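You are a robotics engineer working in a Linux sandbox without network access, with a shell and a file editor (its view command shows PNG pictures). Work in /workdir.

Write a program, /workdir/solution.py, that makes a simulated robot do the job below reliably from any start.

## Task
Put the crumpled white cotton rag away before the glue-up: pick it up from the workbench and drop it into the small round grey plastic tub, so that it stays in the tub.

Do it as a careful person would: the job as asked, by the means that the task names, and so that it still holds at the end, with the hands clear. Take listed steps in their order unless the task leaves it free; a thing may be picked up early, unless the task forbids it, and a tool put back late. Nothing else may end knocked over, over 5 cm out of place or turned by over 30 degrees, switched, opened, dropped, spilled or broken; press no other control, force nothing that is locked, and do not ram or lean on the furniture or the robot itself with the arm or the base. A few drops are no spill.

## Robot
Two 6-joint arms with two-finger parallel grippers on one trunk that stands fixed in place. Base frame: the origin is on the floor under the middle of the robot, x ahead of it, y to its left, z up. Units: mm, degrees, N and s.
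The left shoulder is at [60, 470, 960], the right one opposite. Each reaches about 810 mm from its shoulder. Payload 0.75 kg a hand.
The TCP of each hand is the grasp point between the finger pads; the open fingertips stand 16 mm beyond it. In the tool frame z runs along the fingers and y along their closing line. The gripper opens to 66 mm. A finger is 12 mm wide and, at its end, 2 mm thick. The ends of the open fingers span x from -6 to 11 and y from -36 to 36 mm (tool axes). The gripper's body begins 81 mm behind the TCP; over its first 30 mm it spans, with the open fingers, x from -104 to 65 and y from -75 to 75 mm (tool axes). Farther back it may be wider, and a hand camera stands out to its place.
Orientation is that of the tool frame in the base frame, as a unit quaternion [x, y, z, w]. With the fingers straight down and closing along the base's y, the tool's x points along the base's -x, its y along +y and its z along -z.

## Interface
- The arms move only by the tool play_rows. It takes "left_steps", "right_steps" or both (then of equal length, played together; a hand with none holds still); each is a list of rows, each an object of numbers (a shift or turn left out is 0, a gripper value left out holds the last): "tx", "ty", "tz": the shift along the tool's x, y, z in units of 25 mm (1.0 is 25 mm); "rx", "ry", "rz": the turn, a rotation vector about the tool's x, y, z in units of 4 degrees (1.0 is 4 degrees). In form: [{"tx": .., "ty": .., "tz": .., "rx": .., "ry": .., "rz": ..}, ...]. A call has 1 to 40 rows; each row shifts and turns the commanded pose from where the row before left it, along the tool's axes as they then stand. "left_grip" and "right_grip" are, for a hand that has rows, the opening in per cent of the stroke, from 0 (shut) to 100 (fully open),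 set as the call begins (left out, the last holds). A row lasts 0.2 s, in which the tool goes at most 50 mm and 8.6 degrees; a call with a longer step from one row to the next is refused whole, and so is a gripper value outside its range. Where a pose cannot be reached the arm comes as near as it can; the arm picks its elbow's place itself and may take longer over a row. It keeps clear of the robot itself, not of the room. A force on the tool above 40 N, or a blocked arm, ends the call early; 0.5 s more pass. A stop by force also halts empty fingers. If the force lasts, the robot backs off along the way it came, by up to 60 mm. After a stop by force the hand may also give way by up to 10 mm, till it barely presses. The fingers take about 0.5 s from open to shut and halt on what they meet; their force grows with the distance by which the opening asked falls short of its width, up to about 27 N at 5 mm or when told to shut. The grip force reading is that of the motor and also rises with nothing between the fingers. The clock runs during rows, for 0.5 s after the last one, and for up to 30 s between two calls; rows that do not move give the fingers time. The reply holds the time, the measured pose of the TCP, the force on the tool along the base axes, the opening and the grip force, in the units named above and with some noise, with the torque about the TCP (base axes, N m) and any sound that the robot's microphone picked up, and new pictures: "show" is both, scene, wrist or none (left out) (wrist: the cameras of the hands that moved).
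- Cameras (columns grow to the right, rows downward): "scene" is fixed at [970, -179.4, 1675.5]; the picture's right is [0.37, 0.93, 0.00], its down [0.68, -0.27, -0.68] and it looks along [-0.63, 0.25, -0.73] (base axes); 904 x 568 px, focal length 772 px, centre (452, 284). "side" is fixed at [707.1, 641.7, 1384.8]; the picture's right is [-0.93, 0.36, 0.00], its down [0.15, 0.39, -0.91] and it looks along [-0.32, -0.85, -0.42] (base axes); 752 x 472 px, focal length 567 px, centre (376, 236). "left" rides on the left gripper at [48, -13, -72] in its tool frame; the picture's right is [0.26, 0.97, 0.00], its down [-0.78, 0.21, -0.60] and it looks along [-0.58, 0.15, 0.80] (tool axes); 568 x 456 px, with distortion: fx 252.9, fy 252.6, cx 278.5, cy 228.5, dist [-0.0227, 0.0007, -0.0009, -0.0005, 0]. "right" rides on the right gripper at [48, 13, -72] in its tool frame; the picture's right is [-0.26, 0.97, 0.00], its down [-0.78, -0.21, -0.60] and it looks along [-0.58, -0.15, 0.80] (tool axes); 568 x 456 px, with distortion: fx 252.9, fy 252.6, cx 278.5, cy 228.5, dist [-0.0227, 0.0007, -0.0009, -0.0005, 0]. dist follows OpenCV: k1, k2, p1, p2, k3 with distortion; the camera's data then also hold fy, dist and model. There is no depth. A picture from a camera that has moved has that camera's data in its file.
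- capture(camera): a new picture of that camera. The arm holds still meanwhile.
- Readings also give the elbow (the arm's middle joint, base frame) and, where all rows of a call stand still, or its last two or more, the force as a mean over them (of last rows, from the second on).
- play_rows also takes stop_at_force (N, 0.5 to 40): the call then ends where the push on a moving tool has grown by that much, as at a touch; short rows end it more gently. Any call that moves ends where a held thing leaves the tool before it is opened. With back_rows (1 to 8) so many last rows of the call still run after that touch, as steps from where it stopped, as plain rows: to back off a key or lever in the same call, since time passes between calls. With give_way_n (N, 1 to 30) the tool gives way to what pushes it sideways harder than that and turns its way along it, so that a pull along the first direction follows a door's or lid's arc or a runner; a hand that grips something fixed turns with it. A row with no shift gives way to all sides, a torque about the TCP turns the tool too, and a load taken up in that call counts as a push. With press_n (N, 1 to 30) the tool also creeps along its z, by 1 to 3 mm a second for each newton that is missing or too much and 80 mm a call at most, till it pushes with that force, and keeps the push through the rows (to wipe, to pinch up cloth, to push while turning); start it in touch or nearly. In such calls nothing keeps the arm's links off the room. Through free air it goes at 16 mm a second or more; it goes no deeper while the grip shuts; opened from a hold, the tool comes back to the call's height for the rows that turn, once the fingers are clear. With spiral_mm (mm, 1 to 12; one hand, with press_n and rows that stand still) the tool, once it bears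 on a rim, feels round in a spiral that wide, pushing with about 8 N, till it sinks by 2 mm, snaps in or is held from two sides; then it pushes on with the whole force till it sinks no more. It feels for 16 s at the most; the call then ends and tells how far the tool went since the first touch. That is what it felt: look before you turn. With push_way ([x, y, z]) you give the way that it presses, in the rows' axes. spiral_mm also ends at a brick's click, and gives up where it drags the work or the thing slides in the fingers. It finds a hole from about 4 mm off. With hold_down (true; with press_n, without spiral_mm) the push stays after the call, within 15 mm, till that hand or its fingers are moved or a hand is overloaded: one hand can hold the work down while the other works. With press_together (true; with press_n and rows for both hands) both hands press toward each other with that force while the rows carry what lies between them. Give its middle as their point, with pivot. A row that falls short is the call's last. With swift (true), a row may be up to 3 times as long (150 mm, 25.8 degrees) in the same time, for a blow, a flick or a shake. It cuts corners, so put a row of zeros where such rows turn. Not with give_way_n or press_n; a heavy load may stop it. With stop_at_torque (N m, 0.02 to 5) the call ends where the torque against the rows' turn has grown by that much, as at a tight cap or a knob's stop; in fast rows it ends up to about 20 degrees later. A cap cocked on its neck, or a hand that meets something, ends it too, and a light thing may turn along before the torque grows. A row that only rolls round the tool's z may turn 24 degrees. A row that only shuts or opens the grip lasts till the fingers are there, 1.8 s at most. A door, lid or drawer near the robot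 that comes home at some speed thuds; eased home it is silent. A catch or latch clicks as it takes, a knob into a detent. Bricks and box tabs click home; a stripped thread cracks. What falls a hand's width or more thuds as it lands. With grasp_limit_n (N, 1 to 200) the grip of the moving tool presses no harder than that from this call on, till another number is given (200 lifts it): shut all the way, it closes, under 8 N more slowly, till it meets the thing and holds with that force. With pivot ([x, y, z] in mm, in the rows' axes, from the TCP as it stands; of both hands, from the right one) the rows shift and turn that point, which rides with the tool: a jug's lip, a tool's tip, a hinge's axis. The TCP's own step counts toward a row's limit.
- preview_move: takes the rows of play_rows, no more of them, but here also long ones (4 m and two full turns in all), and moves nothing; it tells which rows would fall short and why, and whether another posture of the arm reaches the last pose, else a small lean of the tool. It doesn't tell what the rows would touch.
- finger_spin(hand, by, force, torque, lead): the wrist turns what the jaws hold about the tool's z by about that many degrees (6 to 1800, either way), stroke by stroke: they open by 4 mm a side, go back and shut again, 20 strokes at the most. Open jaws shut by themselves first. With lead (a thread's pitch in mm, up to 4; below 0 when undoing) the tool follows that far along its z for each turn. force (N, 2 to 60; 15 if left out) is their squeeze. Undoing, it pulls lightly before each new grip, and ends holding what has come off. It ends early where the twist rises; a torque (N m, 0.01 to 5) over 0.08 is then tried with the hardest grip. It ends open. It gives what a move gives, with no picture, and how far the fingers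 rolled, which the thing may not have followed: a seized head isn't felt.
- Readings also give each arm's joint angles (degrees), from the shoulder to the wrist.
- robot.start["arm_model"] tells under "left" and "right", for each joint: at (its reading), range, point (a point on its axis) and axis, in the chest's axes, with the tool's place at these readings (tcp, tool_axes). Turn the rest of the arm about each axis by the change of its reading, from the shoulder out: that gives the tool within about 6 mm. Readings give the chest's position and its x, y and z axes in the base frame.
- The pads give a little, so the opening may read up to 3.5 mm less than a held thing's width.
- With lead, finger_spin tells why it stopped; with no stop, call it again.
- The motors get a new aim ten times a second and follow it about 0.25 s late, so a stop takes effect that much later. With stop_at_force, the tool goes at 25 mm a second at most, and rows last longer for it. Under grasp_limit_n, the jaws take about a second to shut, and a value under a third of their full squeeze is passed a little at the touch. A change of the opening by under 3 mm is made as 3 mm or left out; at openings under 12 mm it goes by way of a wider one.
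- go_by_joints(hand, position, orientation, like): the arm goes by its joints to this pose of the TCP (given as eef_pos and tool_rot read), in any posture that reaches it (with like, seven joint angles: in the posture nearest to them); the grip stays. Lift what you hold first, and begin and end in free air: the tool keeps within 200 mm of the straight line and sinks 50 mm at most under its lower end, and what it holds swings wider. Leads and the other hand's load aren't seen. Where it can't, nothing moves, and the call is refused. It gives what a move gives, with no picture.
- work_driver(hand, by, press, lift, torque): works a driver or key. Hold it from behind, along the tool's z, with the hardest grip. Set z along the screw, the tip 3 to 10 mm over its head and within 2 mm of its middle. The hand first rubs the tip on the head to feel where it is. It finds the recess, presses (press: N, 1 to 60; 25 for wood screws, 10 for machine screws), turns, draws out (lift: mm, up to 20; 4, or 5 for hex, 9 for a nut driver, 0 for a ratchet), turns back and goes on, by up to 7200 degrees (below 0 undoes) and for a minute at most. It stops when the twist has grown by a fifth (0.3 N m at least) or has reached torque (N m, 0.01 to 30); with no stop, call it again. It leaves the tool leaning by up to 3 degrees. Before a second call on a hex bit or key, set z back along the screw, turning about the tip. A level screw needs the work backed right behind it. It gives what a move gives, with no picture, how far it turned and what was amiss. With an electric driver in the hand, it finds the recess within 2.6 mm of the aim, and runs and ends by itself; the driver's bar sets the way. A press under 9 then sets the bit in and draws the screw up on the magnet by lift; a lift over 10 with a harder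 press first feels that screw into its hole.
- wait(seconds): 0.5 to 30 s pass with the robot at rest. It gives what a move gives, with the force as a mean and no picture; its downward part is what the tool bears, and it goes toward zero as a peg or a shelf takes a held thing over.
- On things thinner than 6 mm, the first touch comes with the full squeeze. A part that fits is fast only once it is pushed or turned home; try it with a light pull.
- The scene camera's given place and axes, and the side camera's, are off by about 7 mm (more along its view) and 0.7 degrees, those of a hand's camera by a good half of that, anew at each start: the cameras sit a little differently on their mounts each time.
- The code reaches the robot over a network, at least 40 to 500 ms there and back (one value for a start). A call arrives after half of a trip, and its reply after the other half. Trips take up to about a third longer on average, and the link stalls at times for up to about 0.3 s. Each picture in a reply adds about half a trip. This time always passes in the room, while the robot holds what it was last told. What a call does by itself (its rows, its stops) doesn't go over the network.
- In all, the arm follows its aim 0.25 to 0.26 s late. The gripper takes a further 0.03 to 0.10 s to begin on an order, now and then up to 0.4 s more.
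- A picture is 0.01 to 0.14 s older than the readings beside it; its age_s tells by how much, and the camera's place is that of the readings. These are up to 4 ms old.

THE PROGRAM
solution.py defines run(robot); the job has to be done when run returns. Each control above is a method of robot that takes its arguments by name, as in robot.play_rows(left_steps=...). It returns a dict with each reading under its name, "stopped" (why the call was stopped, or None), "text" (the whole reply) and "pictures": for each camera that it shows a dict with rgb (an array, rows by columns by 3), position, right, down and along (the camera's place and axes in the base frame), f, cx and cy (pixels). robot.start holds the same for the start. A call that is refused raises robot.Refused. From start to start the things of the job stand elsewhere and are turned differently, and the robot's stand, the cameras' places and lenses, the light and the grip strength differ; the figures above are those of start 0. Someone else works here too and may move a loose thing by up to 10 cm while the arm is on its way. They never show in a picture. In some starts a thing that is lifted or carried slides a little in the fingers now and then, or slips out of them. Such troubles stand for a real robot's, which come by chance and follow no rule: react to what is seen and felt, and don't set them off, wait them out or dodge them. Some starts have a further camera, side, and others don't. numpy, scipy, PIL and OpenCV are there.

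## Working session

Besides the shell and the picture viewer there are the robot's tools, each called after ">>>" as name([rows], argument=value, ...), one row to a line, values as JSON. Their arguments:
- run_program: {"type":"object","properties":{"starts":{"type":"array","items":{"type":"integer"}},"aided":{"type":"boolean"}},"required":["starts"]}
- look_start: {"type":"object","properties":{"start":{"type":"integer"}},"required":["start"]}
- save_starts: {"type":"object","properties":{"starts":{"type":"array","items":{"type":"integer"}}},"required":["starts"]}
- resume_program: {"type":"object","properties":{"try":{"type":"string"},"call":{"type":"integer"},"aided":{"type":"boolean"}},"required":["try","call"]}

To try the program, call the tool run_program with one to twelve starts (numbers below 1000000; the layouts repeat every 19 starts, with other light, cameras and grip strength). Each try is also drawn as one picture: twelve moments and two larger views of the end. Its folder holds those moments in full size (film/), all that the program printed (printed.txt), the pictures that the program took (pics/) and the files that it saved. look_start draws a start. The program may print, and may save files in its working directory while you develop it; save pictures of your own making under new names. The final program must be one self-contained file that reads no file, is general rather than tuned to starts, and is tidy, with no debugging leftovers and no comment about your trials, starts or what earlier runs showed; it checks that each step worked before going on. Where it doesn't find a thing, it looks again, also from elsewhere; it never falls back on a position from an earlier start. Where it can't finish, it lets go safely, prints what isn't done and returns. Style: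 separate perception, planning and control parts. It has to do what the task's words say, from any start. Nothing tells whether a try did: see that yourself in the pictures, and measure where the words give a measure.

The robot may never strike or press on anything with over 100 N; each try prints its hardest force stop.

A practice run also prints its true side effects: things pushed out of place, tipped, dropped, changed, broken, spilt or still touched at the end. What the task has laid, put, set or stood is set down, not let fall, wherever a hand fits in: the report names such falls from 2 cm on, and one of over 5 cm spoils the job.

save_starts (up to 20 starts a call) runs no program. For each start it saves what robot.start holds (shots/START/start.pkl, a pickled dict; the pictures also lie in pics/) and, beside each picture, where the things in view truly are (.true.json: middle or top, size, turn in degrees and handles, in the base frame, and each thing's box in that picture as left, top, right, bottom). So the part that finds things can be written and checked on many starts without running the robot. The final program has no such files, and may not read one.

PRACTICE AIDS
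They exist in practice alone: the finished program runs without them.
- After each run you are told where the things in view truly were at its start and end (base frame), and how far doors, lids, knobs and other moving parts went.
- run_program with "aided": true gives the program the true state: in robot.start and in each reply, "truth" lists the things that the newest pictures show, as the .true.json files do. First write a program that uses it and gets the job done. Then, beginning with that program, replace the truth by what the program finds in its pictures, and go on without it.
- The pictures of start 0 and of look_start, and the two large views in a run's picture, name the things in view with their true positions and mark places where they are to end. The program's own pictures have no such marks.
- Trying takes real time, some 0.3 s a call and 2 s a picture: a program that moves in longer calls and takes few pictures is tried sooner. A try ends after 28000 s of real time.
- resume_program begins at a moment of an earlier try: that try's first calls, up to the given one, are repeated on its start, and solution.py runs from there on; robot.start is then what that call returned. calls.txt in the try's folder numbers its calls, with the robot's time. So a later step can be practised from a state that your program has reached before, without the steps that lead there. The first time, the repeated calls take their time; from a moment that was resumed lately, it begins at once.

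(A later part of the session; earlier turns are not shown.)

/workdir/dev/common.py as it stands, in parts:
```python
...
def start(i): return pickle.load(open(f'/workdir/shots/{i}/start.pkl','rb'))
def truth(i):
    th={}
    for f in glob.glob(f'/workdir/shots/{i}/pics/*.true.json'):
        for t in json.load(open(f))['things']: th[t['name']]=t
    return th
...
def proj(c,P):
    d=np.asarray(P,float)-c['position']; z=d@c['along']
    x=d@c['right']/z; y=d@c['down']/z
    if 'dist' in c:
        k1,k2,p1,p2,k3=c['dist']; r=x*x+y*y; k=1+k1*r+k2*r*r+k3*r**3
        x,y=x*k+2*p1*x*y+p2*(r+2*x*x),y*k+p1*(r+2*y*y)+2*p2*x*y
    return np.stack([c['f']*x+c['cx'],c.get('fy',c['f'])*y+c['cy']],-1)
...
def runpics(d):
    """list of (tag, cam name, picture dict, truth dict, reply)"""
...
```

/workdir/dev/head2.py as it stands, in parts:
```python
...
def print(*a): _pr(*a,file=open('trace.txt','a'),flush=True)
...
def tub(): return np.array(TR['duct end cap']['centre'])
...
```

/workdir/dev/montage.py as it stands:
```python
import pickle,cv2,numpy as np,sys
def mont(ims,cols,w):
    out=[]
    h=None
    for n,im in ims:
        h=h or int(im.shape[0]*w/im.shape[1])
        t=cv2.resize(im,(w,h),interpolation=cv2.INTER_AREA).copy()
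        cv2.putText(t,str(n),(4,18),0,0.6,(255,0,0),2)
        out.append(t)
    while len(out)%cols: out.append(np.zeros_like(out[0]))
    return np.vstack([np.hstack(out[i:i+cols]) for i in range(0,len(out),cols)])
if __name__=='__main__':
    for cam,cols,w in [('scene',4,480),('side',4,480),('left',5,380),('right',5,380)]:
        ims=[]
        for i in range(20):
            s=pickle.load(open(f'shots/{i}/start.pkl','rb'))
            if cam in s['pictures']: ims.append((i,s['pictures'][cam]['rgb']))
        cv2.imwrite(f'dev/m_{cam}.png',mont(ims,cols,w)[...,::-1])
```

View /workdir/dev/a.png

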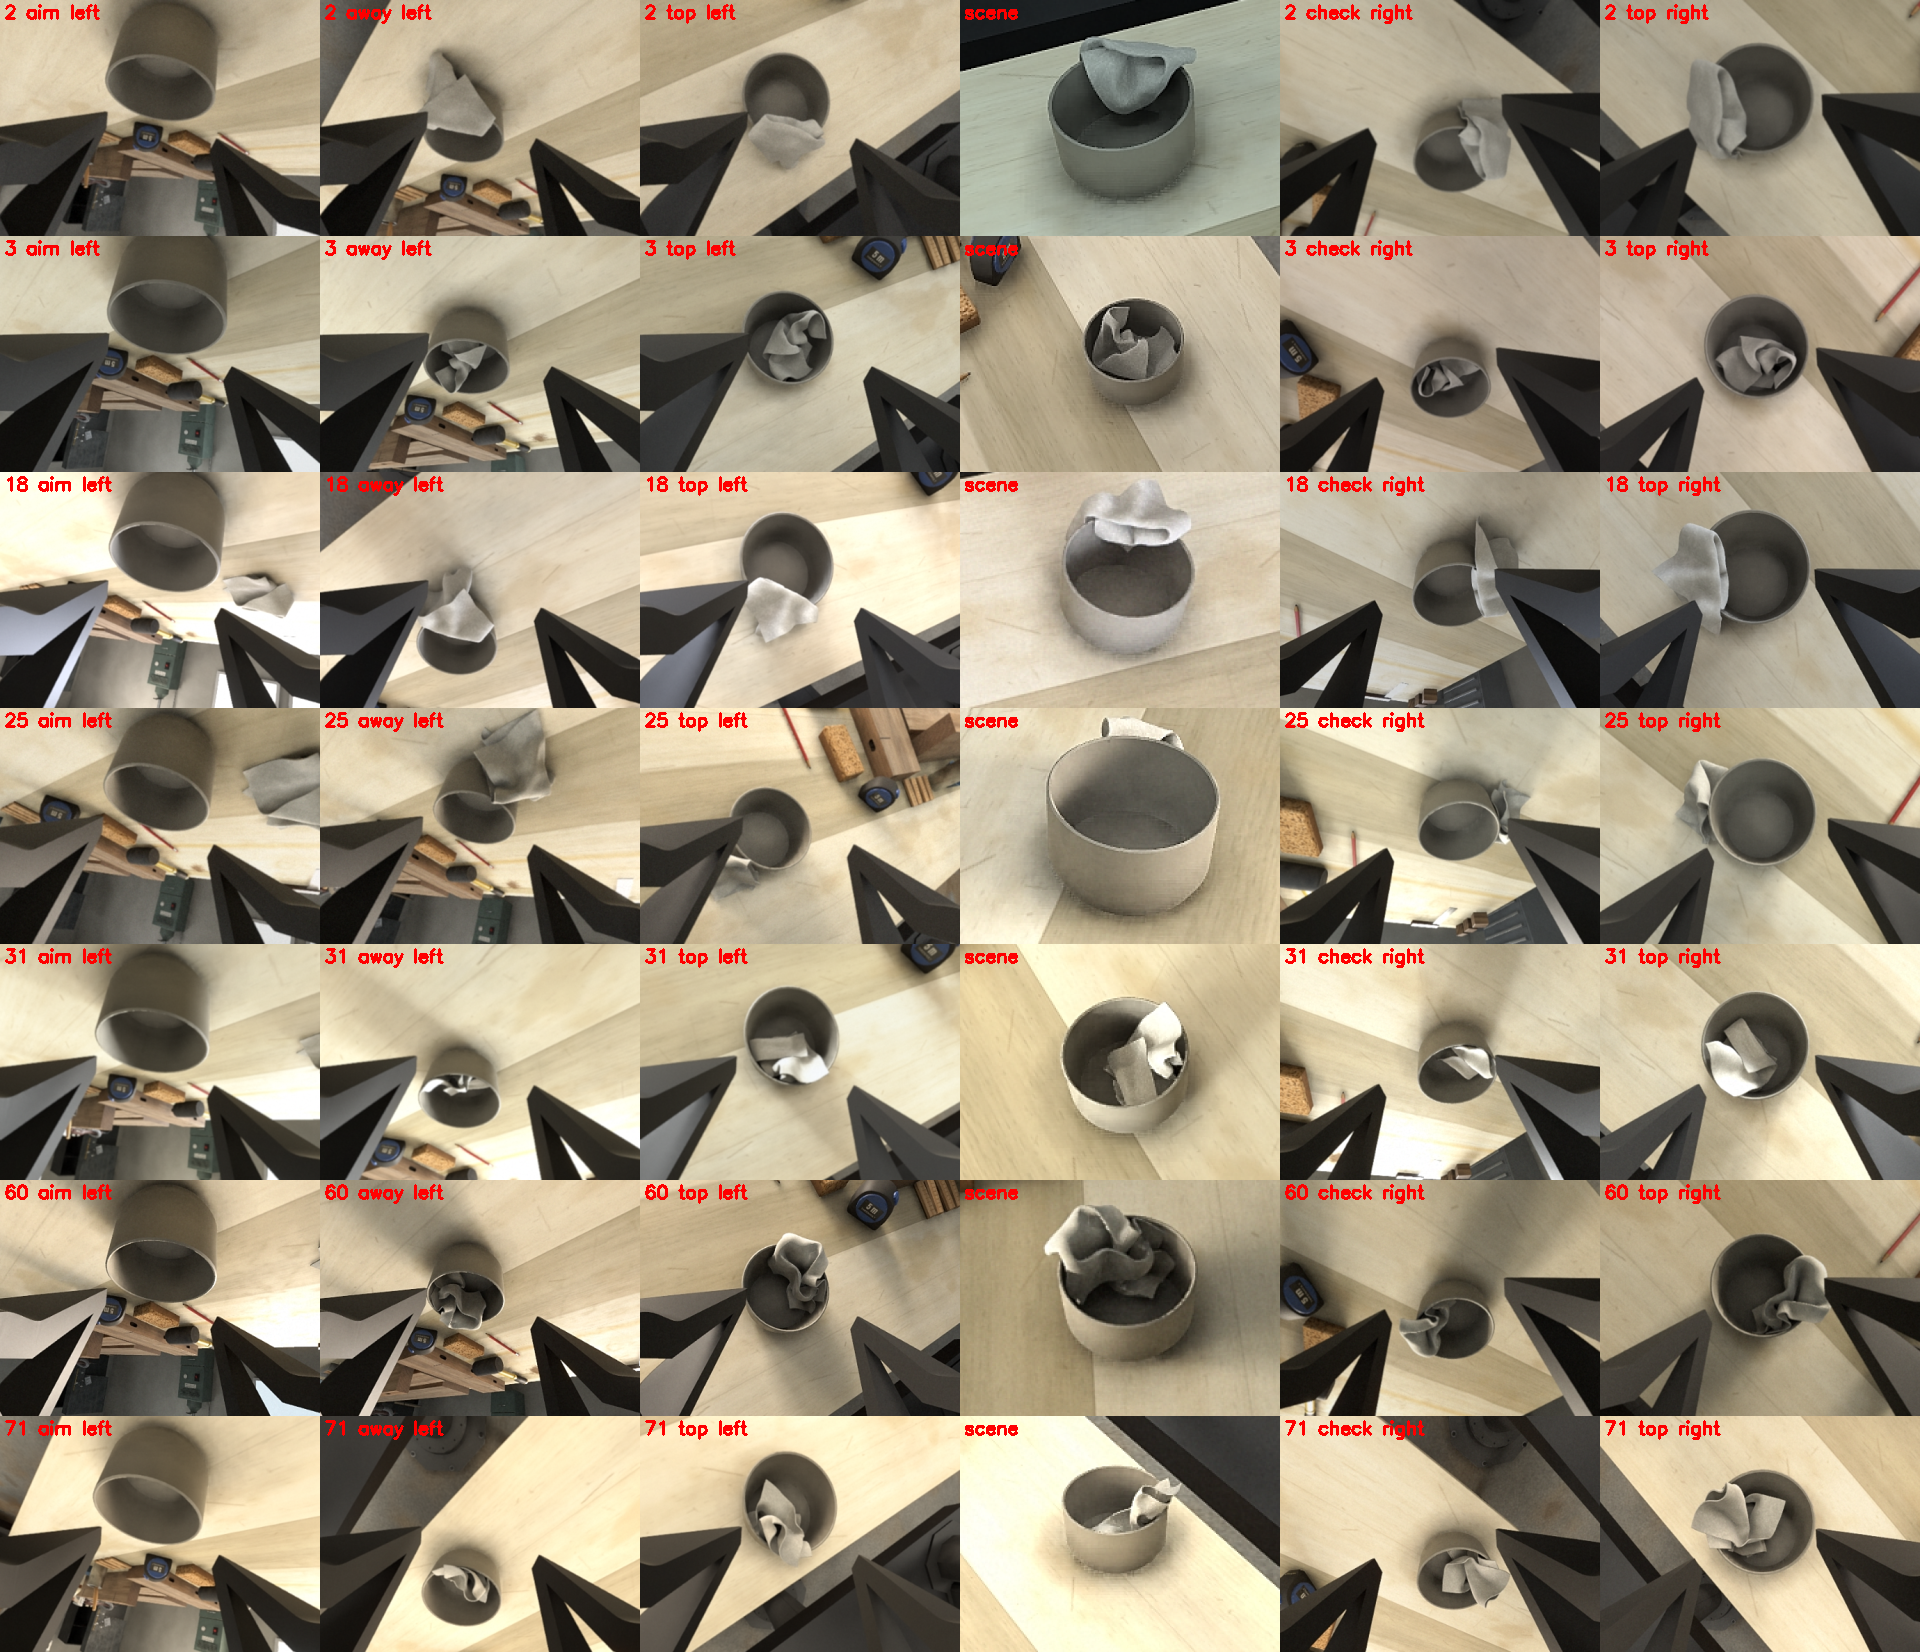

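```bash
cd /workdir; mkdir -p src; cat > src/10_head.py <<'E'
"""Put the crumpled white rag from the workbench into the round grey tub.

Perception finds the tub by its rim and the rag by its colour against the wood.
Planning chooses the hand, the pinch and the hand's way into the tub.
Control moves the arms, checks each step and starts over from what it then sees.

Units are mm and degrees; places are in the base frame.
"""
from dataclasses import dataclass

import cv2
import numpy as np
from scipy import ndimage
from scipy.optimize import least_squares
from scipy.spatial.transform import Rotation

HANDS = ("left", "right")
UP = np.array([0.0, 0.0, 1.0])

BENCH_Z = 900.0
TUB_HEIGHT = 65.0
TUB_OUTER = 56.5
TUB_INNER = 53.5
RIM_Z = BENCH_Z + TUB_HEIGHT
WORK_MIDDLE = np.array([580.0, 0.0, BENCH_Z])
WORK_HALF_SIZE = (330.0, 560.0)


def at_height(point, z):
    return np.array([point[0], point[1], z], float)


def level_distance(a, b):
    return np.linalg.norm(np.asarray(a)[..., :2] - np.asarray(b)[..., :2], axis=-1)


E
cat > src/20_perception.py <<'E'
# ---------------------------------------------------------------- perception

RIM_ANGLES = np.linspace(0, 2 * np.pi, 72, endpoint=False)
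RIM_SPOKES = np.column_stack([np.cos(RIM_ANGLES), np.sin(RIM_ANGLES), 0 * RIM_ANGLES])
CELL = 2.0


class View:
    """One picture with the camera that took it."""

    def __init__(self, name, picture):
        self.on_hand = name in HANDS
        self.rgb = cv2.GaussianBlur(np.asarray(picture["rgb"], np.float32), (0, 0), 0.7) + 2
        self.grey = self.rgb.mean(axis=2)
        self.position = np.asarray(picture["position"], float)
        self.axes = np.array([picture["right"], picture["down"], picture["along"]], float)
        self.focal = np.array([picture["f"], picture.get("fy", picture["f"])])
        self.centre = np.array([picture["cx"], picture["cy"]])
        self.dist = picture.get("dist", np.zeros(5))

    def project(self, points):
        """Pixels of the points; far outside the picture for those not ahead of the camera."""
        local = (points - self.position) @ self.axes.T
        ahead = local[..., 2] > 0.35 * np.linalg.norm(local, axis=-1)
        depth = np.where(ahead, local[..., 2], np.inf)
        x, y = local[..., 0] / depth, local[..., 1] / depth
        k1, k2, p1, p2, k3 = self.dist
        r2 = x * x + y * y
        gain = 1 + r2 * (k1 + r2 * (k2 + r2 * k3))
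        bent = np.stack([x * gain + 2 * p1 * x * y + p2 * (r2 + 2 * x * x),
                         y * gain + p1 * (r2 + 2 * y * y) + 2 * p2 * x * y], axis=-1)
        return np.where(ahead[..., None], bent * self.focal + self.centre, -1000.0)

    def sample(self, image, points):
        """Image values at a 2-D array of points, NaN where the picture doesn't show them."""
        pixels = self.project(points).astype(np.float32)
        return cv2.remap(image, pixels[..., 0], pixels[..., 1], cv2.INTER_LINEAR,
                         borderMode=cv2.BORDER_CONSTANT, borderValue=(np.nan,) * 4)

    def to_level(self, points, z):
        """Where the lines of sight through the points meet the height z."""
        rays = points - self.position
        return self.position + rays * ((z - self.position[2]) / rays[..., 2:])


def level_grid(middle, half_size, z):
    """Points of a level rectangle, one for each cell of a top view."""
    xs, ys = (middle[k] + np.arange(-half_size[k], half_size[k] + 1, CELL) for k in (0, 1))
    x, y = np.meshgrid(xs, ys, indexing="ij")
    return np.stack([x, y, np.full_like(x, z)], axis=-1)


def disc(radius):
    size = 2 * int(round(radius / CELL)) + 1
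    return cv2.getStructuringElement(cv2.MORPH_ELLIPSE, (size, size))


def morph(mask, operation, radius):
    return cv2.morphologyEx(mask.astype(np.uint8), operation, disc(radius)) > 0


@dataclass
class Rim:
    """The tub's rim as one camera sees it."""
    centre: np.ndarray
    tilt: np.ndarray
    seen: np.ndarray = None

    def points(self, radii):
        """Points in the rim's plane: a row for each spoke, a column for each radius."""
        spokes = Rotation.from_rotvec([*self.tilt, 0], degrees=True).apply(RIM_SPOKES)
        return self.centre + spokes[:, None, :] * np.asarray(radii)[..., None]


def ring_candidates(view, middle, half_size, z):
    """Scores and places of the best tub-sized rings at height z that are darker inside."""
    grid = level_grid(middle, np.add(half_size, TUB_OUTER + 4), z)
    top = cv2.GaussianBlur(np.log(view.sample(view.grey, grid)), (0, 0), 0.8)
    gx, gy = (np.nan_to_num(g) for g in np.gradient(top))
    reach = int((TUB_OUTER + 4) / CELL)
    rows, cols = np.subtract(top.shape, 2 * reach)
    score = np.zeros((rows, cols), np.float32)
    for c, s, _ in RIM_SPOKES[::2]:
        edge = np.clip(gx * c + gy * s - 1.5 * np.abs(gy * c - gx * s), 0, 0.06) / 0.06
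        shifts = [np.rint(reach + np.array([c, s]) * r / CELL).astype(int) for r in (TUB_INNER, TUB_OUTER)]
        score += np.maximum(*(edge[i:i + rows, j:j + cols] for i, j in shifts)) / len(RIM_SPOKES[::2])
    peaks = np.argwhere((score == ndimage.maximum_filter(score, 15)) & (score > 0.3))
    return [(score[i, j], grid[i + reach, j + reach]) for i, j in peaks]


def rim_edges(view, rim, span):
    """The strongest outward brightening on each spoke: its radius, the expected one, its strength."""
    faces_camera = RIM_SPOKES @ (view.position - rim.centre) > TUB_OUTER + 10
    expected = np.where(faces_camera, TUB_INNER, TUB_OUTER)
    offsets = np.arange(-span - 2, span + 2.01, 0.25)
    profile = np.nan_to_num(view.sample(view.grey, rim.points(expected[:, None] + offsets)))
    inner, outer = profile[:, :-16], profile[:, 16:]
    step = np.where(inner > 0, outer - inner, 0)
    best = ndimage.gaussian_filter1d(step, 3, axis=1).argmax(axis=1)
    spokes = np.arange(len(best))
    strength = step[spokes, best] / (inner[spokes, best] + 10)
    return expected + offsets[8:-8][best], expected, strength


def fit_rim(view, centre):
    """Fit the rim to the picture's edges; a hand's camera is trusted less in height and tilt."""
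    slack = np.array([15.0, 4.0, 4.0] if view.on_hand else [0.5, 0.2, 0.2])
    rim = Rim(np.array(centre, float), np.zeros(2))
    for span in (7, 5, 3, 3):
        radii, expected, strength = rim_edges(view, rim, span)
        clear = strength > 0.06
        rays = rim.points(radii[:, None])[clear, 0] - view.position

        def misfit(p):
            normal = Rotation.from_rotvec([p[3], p[4], 0], degrees=True).apply(UP)
            hits = view.position + rays * ((p[:3] - view.position) @ normal / (rays @ normal))[:, None]
            gap = np.linalg.norm(hits - p[:3], axis=1) - expected[clear]
            return np.concatenate([np.arcsinh(gap / 0.5) * 0.8 / (1 + np.abs(gap) / 20) ** 0.5,
                                   (p[2:] - [RIM_Z, 0, 0]) / slack])

        fitted = least_squares(misfit, [*rim.centre, *rim.tilt]).x
        rim = Rim(fitted[:3], fitted[3:])
    radii, expected, strength = rim_edges(view, rim, 6)
    rim.seen = (strength > 0.06) & (np.abs(radii - expected) < 3.5)
    return rim


def find_tub(view, middle=WORK_MIDDLE, half_size=WORK_HALF_SIZE):
    """The tub's rim within the given part of the bench, or None."""
    heights = RIM_Z + np.array([-24, -12, 0, 12, 24] if view.on_hand else [0])
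    candidates = [found for z in heights for found in ring_candidates(view, middle, half_size, z)]
    candidates.sort(key=lambda found: -found[0])
    for _, centre in candidates[:3]:
        rim = fit_rim(view, centre)
        around = view.sample(view.grey, rim.points([TUB_OUTER + 70]))
        inside = view.sample(view.grey, rim.points([15, 30, 45]))
        if rim.seen.mean() > 0.55 and np.nanmedian(inside) > 0.1 * np.nanmax([1, *around.ravel()]):
            return rim
    return None
E
cat > dev/t_tub.py <<'E'
from common import *
import time,warnings
exec(open('/workdir/src/10_head.py').read()+open('/workdir/src/20_perception.py').read())
import collections
res=collections.defaultdict(list)
def one(key,name,c,p,t,local):
    v=View(c,p); t0=time.time()
    r=find_tub(v,t+[20,-15,0],(110,110)) if local else find_tub(v)
    e=None if r is None else r.centre-[t[0],t[1],965]
    res[key].append((name,e,None if r is None else r.seen.mean(),None if r is None else r.tilt,time.time()-t0))
if 'starts' in sys.argv:
  for i in range(100):
    s=start(i); t=np.array(truth(i)['duct end cap']['centre'])
    for c in ('scene','side'): one(('start',c),i,c,s['pictures'][c],t,False)
else:
  for d in sorted(glob.glob('/workdir/runs/009*')+glob.glob('/workdir/runs/010*')):
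    for tag,c,p,tr,rep in runpics(d):
        if tag=='start' or (c=='left' and tag not in('aim','away','top')): continue
        one((tag,c),d[-11:],c,p,np.array(tr['duct end cap']['centre']),True)
np.set_printoptions(precision=1,suppress=True)
for k,v in res.items():
    ok=[x for x in v if x[1] is not None and np.hypot(*x[1][:2])<40]
    E=np.array([x[1] for x in ok]).reshape(-1,3)
    print(k,len(v),'miss',[x[0] for x in v if x[1] is None],'wrong',[(x[0],x[1],round(x[2],2)) for x in v if x[1] is not None and np.hypot(*x[1][:2])>=40])
    if len(E): print('      mean',E.mean(0),'sd',E.std(0),'max',np.abs(E).max(0),'seen min/med %.2f %.2f'%(min(x[2] for x in ok),np.median([x[2] for x in ok])),'tilt sd',np.std([x[3] for x in ok],0),'t %.2f'%np.mean([x[4] for x in v]))
E
cd dev; python3 t_tub.py starts; python3 t_tub.py
```

```text
('start', 'scene') 100 miss [] wrong []
      mean [ 0.7 -0.   0.4] sd [9.3 9.1 0.4] max [31.9 31.4  1. ] seen min/med 0.57 0.96 tilt sd [0.3 0.3] t 0.14
('start', 'side') 100 miss [8, 21, 42, 49, 52, 60, 84, 88] wrong [(96, array([19.9, 46.6, -0.1]), np.float64(0.61))]
      mean [ 1.8 -0.3  0.1] sd [6.3 8.  0.5] max [23.4 24.4  1.3] seen min/med 0.57 0.93 tilt sd [0.4 0.3] t 0.14
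('watch', 'scene') 8 miss [] wrong []
      mean [-4.8  4.3  0.1] sd [11.7 11.4  0.4] max [31.9 22.7  0.7] seen min/med 0.61 0.85 tilt sd [0.3 0.3] t 0.04
('watch', 'right') 8 miss [] wrong []
      mean [-0.5  2.3 -2.7] sd [ 7.6 11.7  7.2] max [11.5 18.1 17.2] seen min/med 0.96 1.00 tilt sd [1.3 1.1] t 0.08
('look', 'scene') 8 miss ['009_start47'] wrong []
      mean [-5.2  3.8  0.1] sd [12.5 12.1  0.4] max [32.  22.8  0.6] seen min/med 0.58 0.79 tilt sd [0.3 0.3] t 0.06
('pre', 'scene') 16 miss [] wrong []
      mean [-4.2  2.5  0.2] sd [ 9.8 11.2  0.3] max [32.1 23.7  0.7] seen min/med 0.58 0.77 tilt sd [0.3 0.2] t 0.04
('lift', 'scene') 8 miss [] wrong []
      mean [-4.8  4.2  0.1] sd [11.8 11.5  0.3] max [32.  22.9  0.6] seen min/med 0.56 0.67 tilt sd [0.3 0.2] t 0.05
('lift', 'right') 8 miss [] wrong []
      mean [-0.3  1.7 -2.1] sd [ 7.9 11.3  7.3] max [10.6 17.6 17. ] seen min/med 0.96 1.00 tilt sd [1.3 1.1] t 0.08
('short', 'scene') 8 miss [] wrong []
      mean [-4.9  4.3  0.1] sd [11.8 11.2  0.4] max [32.1 22.2  0.7] seen min/med 0.67 0.85 tilt sd [0.4 0.3] t 0.04
('short', 'right') 8 miss [] wrong []
      mean [-0.6  1.6 -1.7] sd [ 7.7 11.5  7.1] max [10.8 18.3 16.7] seen min/med 0.93 1.00 tilt sd [1.3 1.2] t 0.08
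('short', 'side') 8 miss ['009_start21'] wrong []
      mean [1.6 4.5 0. ] sd [5.4 4.1 0.3] max [11.4  8.7  0.5] seen min/med 0.67 0.81 tilt sd [0.2 0.2] t 0.05
('over', 'scene') 8 miss [] wrong []
      mean [-4.5  4.   0.1] sd [11.  10.7  0.2] max [29.2 19.1  0.5] seen min/med 0.58 0.67 tilt sd [0.3 0.1] t 0.04
('over', 'right') 8 miss [] wrong []
      mean [-2.   0.9 -0.2] sd [ 6.8 12.7  6.3] max [11.9 20.8 12.1] seen min/med 0.74 0.83 tilt sd [1.4 1.7] t 0.08
('in', 'scene') 8 miss [] wrong []
      mean [-4.5  4.   0.1] sd [11.  10.7  0.3] max [29.  19.1  0.5] seen min/med 0.67 0.76 tilt sd [0.2 0.2] t 0.03
('in', 'right') 8 miss [] wrong []
      mean [-8.2 -3.4  1. ] sd [ 7.5 12.8 18.5] max [21.6 21.5 45.6] seen min/med 0.64 0.71 tilt sd [2.9 2.6] t 0.10
('away', 'scene') 16 miss [] wrong []
      mean [-1.6  1.4  0.2] sd [12.3 11.2  0.3] max [32.2 24.4  0.7] seen min/med 0.56 0.78 tilt sd [0.3 0.2] t 0.05
('away', 'left') 16 miss [] wrong []
      mean [ 2.8 -4.4  0.7] sd [8.  7.9 8.5] max [23.2 27.4 18.5] seen min/med 0.60 0.86 tilt sd [2.4 2.7] t 0.08
('check', 'scene') 8 miss [] wrong [('/009_start1', array([-35.2,  22. ,   0.5]), np.float64(0.65))]
      mean [-0.9  1.8  0. ] sd [6.1 9.6 0.3] max [12.4 15.8  0.6] seen min/med 0.68 0.85 tilt sd [0.2 0.3] t 0.04
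('check', 'right') 16 miss [] wrong []
      mean [-0.  -0.2 -1.3] sd [5.5 7.9 9.5] max [ 9.  13.2 21.9] seen min/med 0.74 0.96 tilt sd [2.  1.6] t 0.08
('check', 'side') 8 miss ['009_start21'] wrong []
      mean [1.7 4.8 0. ] sd [5.4 4.2 0.3] max [11.4  8.8  0.5] seen min/med 0.69 0.85 tilt sd [0.2 0.3] t 0.04
('aim', 'scene') 8 miss [] wrong []
      mean [-3.4  0.9  0.3] sd [ 7.4 10.7  0.2] max [15.  23.6  0.7] seen min/med 0.68 0.83 tilt sd [0.3 0.1] t 0.03
('aim', 'left') 8 miss [] wrong []
      mean [ 1.2 -1.4 -1.1] sd [4.7 6.  5.5] max [ 9.1 10.   8.3] seen min/med 0.88 0.95 tilt sd [1.9 2.2] t 0.07
('top', 'left') 8 miss [] wrong []
      mean [ 1.4 -3.2 -3.6] sd [5.6 3.4 9.5] max [13.5  8.5 22.4] seen min/med 0.68 0.81 tilt sd [5.8 6. ] t 0.08
('back', 'scene') 8 miss [] wrong []
      mean [-3.3  0.8  0.2] sd [ 7.6 10.8  0.2] max [15.  24.2  0.5] seen min/med 0.62 0.78 tilt sd [0.3 0.2] t 0.04
('top', 'right') 8 miss [] wrong []
      mean [ 1.8 -0.2  1.6] sd [3.  5.5 5.4] max [7.1 9.2 9. ] seen min/med 0.75 0.83 tilt sd [3.1 4.1] t 0.07
```

```bash
cd /workdir; ls; ls src dev runs | head -150; cat src/10_head.py; cat src/20_perception.py
```

```text
dev
pics
runs
shots
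solution.py
src
start0
dev:
a.png
b.png
common.py
exp1.py
head.py
head2.py
m_left.png
m_right.png
m_scene.png
m_side.png
montage.py
t_tub.py

runs:
002_start0
007_start19
008_start1
008_start16
008_start18
008_start21
008_start31
008_start6
009_start1
009_start16
009_start21
009_start31
009_start35
009_start36
009_start43
009_start47
010_start18
010_start2
010_start21
010_start25
010_start3
010_start31
010_start60
010_start71

src:
10_head.py
20_perception.py
"""Put the crumpled white rag from the workbench into the round grey tub.

Perception finds the tub by its rim and the rag by its colour against the wood.
Planning chooses the hand, the pinch and the hand's way into the tub.
Control moves the arms, checks each step and starts over from what it then sees.

Units are mm and degrees; places are in the base frame.
"""
from dataclasses import dataclass

import cv2
import numpy as np
from scipy import ndimage
from scipy.optimize import least_squares
from scipy.spatial.transform import Rotation

HANDS = ("left", "right")
UP = np.array([0.0, 0.0, 1.0])

BENCH_Z = 900.0
TUB_HEIGHT = 65.0
TUB_OUTER = 56.5
TUB_INNER = 53.5
RIM_Z = BENCH_Z + TUB_HEIGHT
WORK_MIDDLE = np.array([580.0, 0.0, BENCH_Z])
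WORK_HALF_SIZE = (330.0, 560.0)


def at_height(point, z):
    return np.array([point[0], point[1], z], float)


def level_distance(a, b):
    return np.linalg.norm(np.asarray(a)[..., :2] - np.asarray(b)[..., :2], axis=-1)


# ---------------------------------------------------------------- perception

RIM_ANGLES = np.linspace(0, 2 * np.pi, 72, endpoint=False)
RIM_SPOKES = np.column_stack([np.cos(RIM_ANGLES), np.sin(RIM_ANGLES), 0 * RIM_ANGLES])
CELL = 2.0


class View:
    """One picture with the camera that took it."""

    def __init__(self, name, picture):
        self.on_hand = name in HANDS
        self.rgb = cv2.GaussianBlur(np.asarray(picture["rgb"], np.float32), (0, 0), 0.7) + 2
        self.grey = self.rgb.mean(axis=2)
        self.position = np.asarray(picture["position"], float)
        self.axes = np.array([picture["right"], picture["down"], picture["along"]], float)
        self.focal = np.array([picture["f"], picture.get("fy", picture["f"])])
        self.centre = np.array([picture["cx"], picture["cy"]])
        self.dist = picture.get("dist", np.zeros(5))

    def project(self, points):
        """Pixels of the points; far outside the picture for those not ahead of the camera."""
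        local = (points - self.position) @ self.axes.T
        ahead = local[..., 2] > 0.35 * np.linalg.norm(local, axis=-1)
        depth = np.where(ahead, local[..., 2], np.inf)
        x, y = local[..., 0] / depth, local[..., 1] / depth
        k1, k2, p1, p2, k3 = self.dist
        r2 = x * x + y * y
        gain = 1 + r2 * (k1 + r2 * (k2 + r2 * k3))
        bent = np.stack([x * gain + 2 * p1 * x * y + p2 * (r2 + 2 * x * x),
                         y * gain + p1 * (r2 + 2 * y * y) + 2 * p2 * x * y], axis=-1)
        return np.where(ahead[..., None], bent * self.focal + self.centre, -1000.0)

    def sample(self, image, points):
        """Image values at a 2-D array of points, NaN where the picture doesn't show them."""
        pixels = self.project(points).astype(np.float32)
        return cv2.remap(image, pixels[..., 0], pixels[..., 1], cv2.INTER_LINEAR,
                         borderMode=cv2.BORDER_CONSTANT, borderValue=(np.nan,) * 4)

    def to_level(self, points, z):
        """Where the lines of sight through the points meet the height z."""
        rays = points - self.position
        return self.position + rays * ((z - self.position[2]) / rays[..., 2:])


def level_grid(middle, half_size, z):
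    """Points of a level rectangle, one for each cell of a top view."""
    xs, ys = (middle[k] + np.arange(-half_size[k], half_size[k] + 1, CELL) for k in (0, 1))
    x, y = np.meshgrid(xs, ys, indexing="ij")
    return np.stack([x, y, np.full_like(x, z)], axis=-1)


def disc(radius):
    size = 2 * int(round(radius / CELL)) + 1
    return cv2.getStructuringElement(cv2.MORPH_ELLIPSE, (size, size))


def morph(mask, operation, radius):
    return cv2.morphologyEx(mask.astype(np.uint8), operation, disc(radius)) > 0


@dataclass
class Rim:
    """The tub's rim as one camera sees it."""
    centre: np.ndarray
    tilt: np.ndarray
    seen: np.ndarray = None

    def points(self, radii):
        """Points in the rim's plane: a row for each spoke, a column for each radius."""
        spokes = Rotation.from_rotvec([*self.tilt, 0], degrees=True).apply(RIM_SPOKES)
        return self.centre + spokes[:, None, :] * np.asarray(radii)[..., None]


def ring_candidates(view, middle, half_size, z):
    """Scores and places of the best tub-sized rings at height z that are darker inside."""
    grid = level_grid(middle, np.add(half_size, TUB_OUTER + 4), z)
    top = cv2.GaussianBlur(np.log(view.sample(view.grey, grid)), (0, 0), 0.8)
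    gx, gy = (np.nan_to_num(g) for g in np.gradient(top))
    reach = int((TUB_OUTER + 4) / CELL)
    rows, cols = np.subtract(top.shape, 2 * reach)
    score = np.zeros((rows, cols), np.float32)
    for c, s, _ in RIM_SPOKES[::2]:
        edge = np.clip(gx * c + gy * s - 1.5 * np.abs(gy * c - gx * s), 0, 0.06) / 0.06
        shifts = [np.rint(reach + np.array([c, s]) * r / CELL).astype(int) for r in (TUB_INNER, TUB_OUTER)]
        score += np.maximum(*(edge[i:i + rows, j:j + cols] for i, j in shifts)) / len(RIM_SPOKES[::2])
    peaks = np.argwhere((score == ndimage.maximum_filter(score, 15)) & (score > 0.3))
    return [(score[i, j], grid[i + reach, j + reach]) for i, j in peaks]


def rim_edges(view, rim, span):
    """The strongest outward brightening on each spoke: its radius, the expected one, its strength."""
    faces_camera = RIM_SPOKES @ (view.position - rim.centre) > TUB_OUTER + 10
    expected = np.where(faces_camera, TUB_INNER, TUB_OUTER)
    offsets = np.arange(-span - 2, span + 2.01, 0.25)
    profile = np.nan_to_num(view.sample(view.grey, rim.points(expected[:, None] + offsets)))
    inner, outer = profile[:, :-16], profile[:, 16:]
    step = np.where(inner > 0, outer - inner, 0)
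    best = ndimage.gaussian_filter1d(step, 3, axis=1).argmax(axis=1)
    spokes = np.arange(len(best))
    strength = step[spokes, best] / (inner[spokes, best] + 10)
    return expected + offsets[8:-8][best], expected, strength


def fit_rim(view, centre):
    """Fit the rim to the picture's edges; a hand's camera is trusted less in height and tilt."""
    slack = np.array([15.0, 4.0, 4.0] if view.on_hand else [0.5, 0.2, 0.2])
    rim = Rim(np.array(centre, float), np.zeros(2))
    for span in (7, 5, 3, 3):
        radii, expected, strength = rim_edges(view, rim, span)
        clear = strength > 0.06
        rays = rim.points(radii[:, None])[clear, 0] - view.position

        def misfit(p):
            normal = Rotation.from_rotvec([p[3], p[4], 0], degrees=True).apply(UP)
            hits = view.position + rays * ((p[:3] - view.position) @ normal / (rays @ normal))[:, None]
            gap = np.linalg.norm(hits - p[:3], axis=1) - expected[clear]
            return np.concatenate([np.arcsinh(gap / 0.5) * 0.8 / (1 + np.abs(gap) / 20) ** 0.5,
                                   (p[2:] - [RIM_Z, 0, 0]) / slack])

        fitted = least_squares(misfit, [*rim.centre, *rim.tilt]).x
        rim = Rim(fitted[:3], fitted[3:])
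    radii, expected, strength = rim_edges(view, rim, 6)
    rim.seen = (strength > 0.06) & (np.abs(radii - expected) < 3.5)
    return rim


def find_tub(view, middle=WORK_MIDDLE, half_size=WORK_HALF_SIZE):
    """The tub's rim within the given part of the bench, or None."""
    heights = RIM_Z + np.array([-24, -12, 0, 12, 24] if view.on_hand else [0])
    candidates = [found for z in heights for found in ring_candidates(view, middle, half_size, z)]
    candidates.sort(key=lambda found: -found[0])
    for _, centre in candidates[:3]:
        rim = fit_rim(view, centre)
        around = view.sample(view.grey, rim.points([TUB_OUTER + 70]))
        inside = view.sample(view.grey, rim.points([15, 30, 45]))
        if rim.seen.mean() > 0.55 and np.nanmedian(inside) > 0.1 * np.nanmax([1, *around.ravel()]):
            return rim
    return None
```

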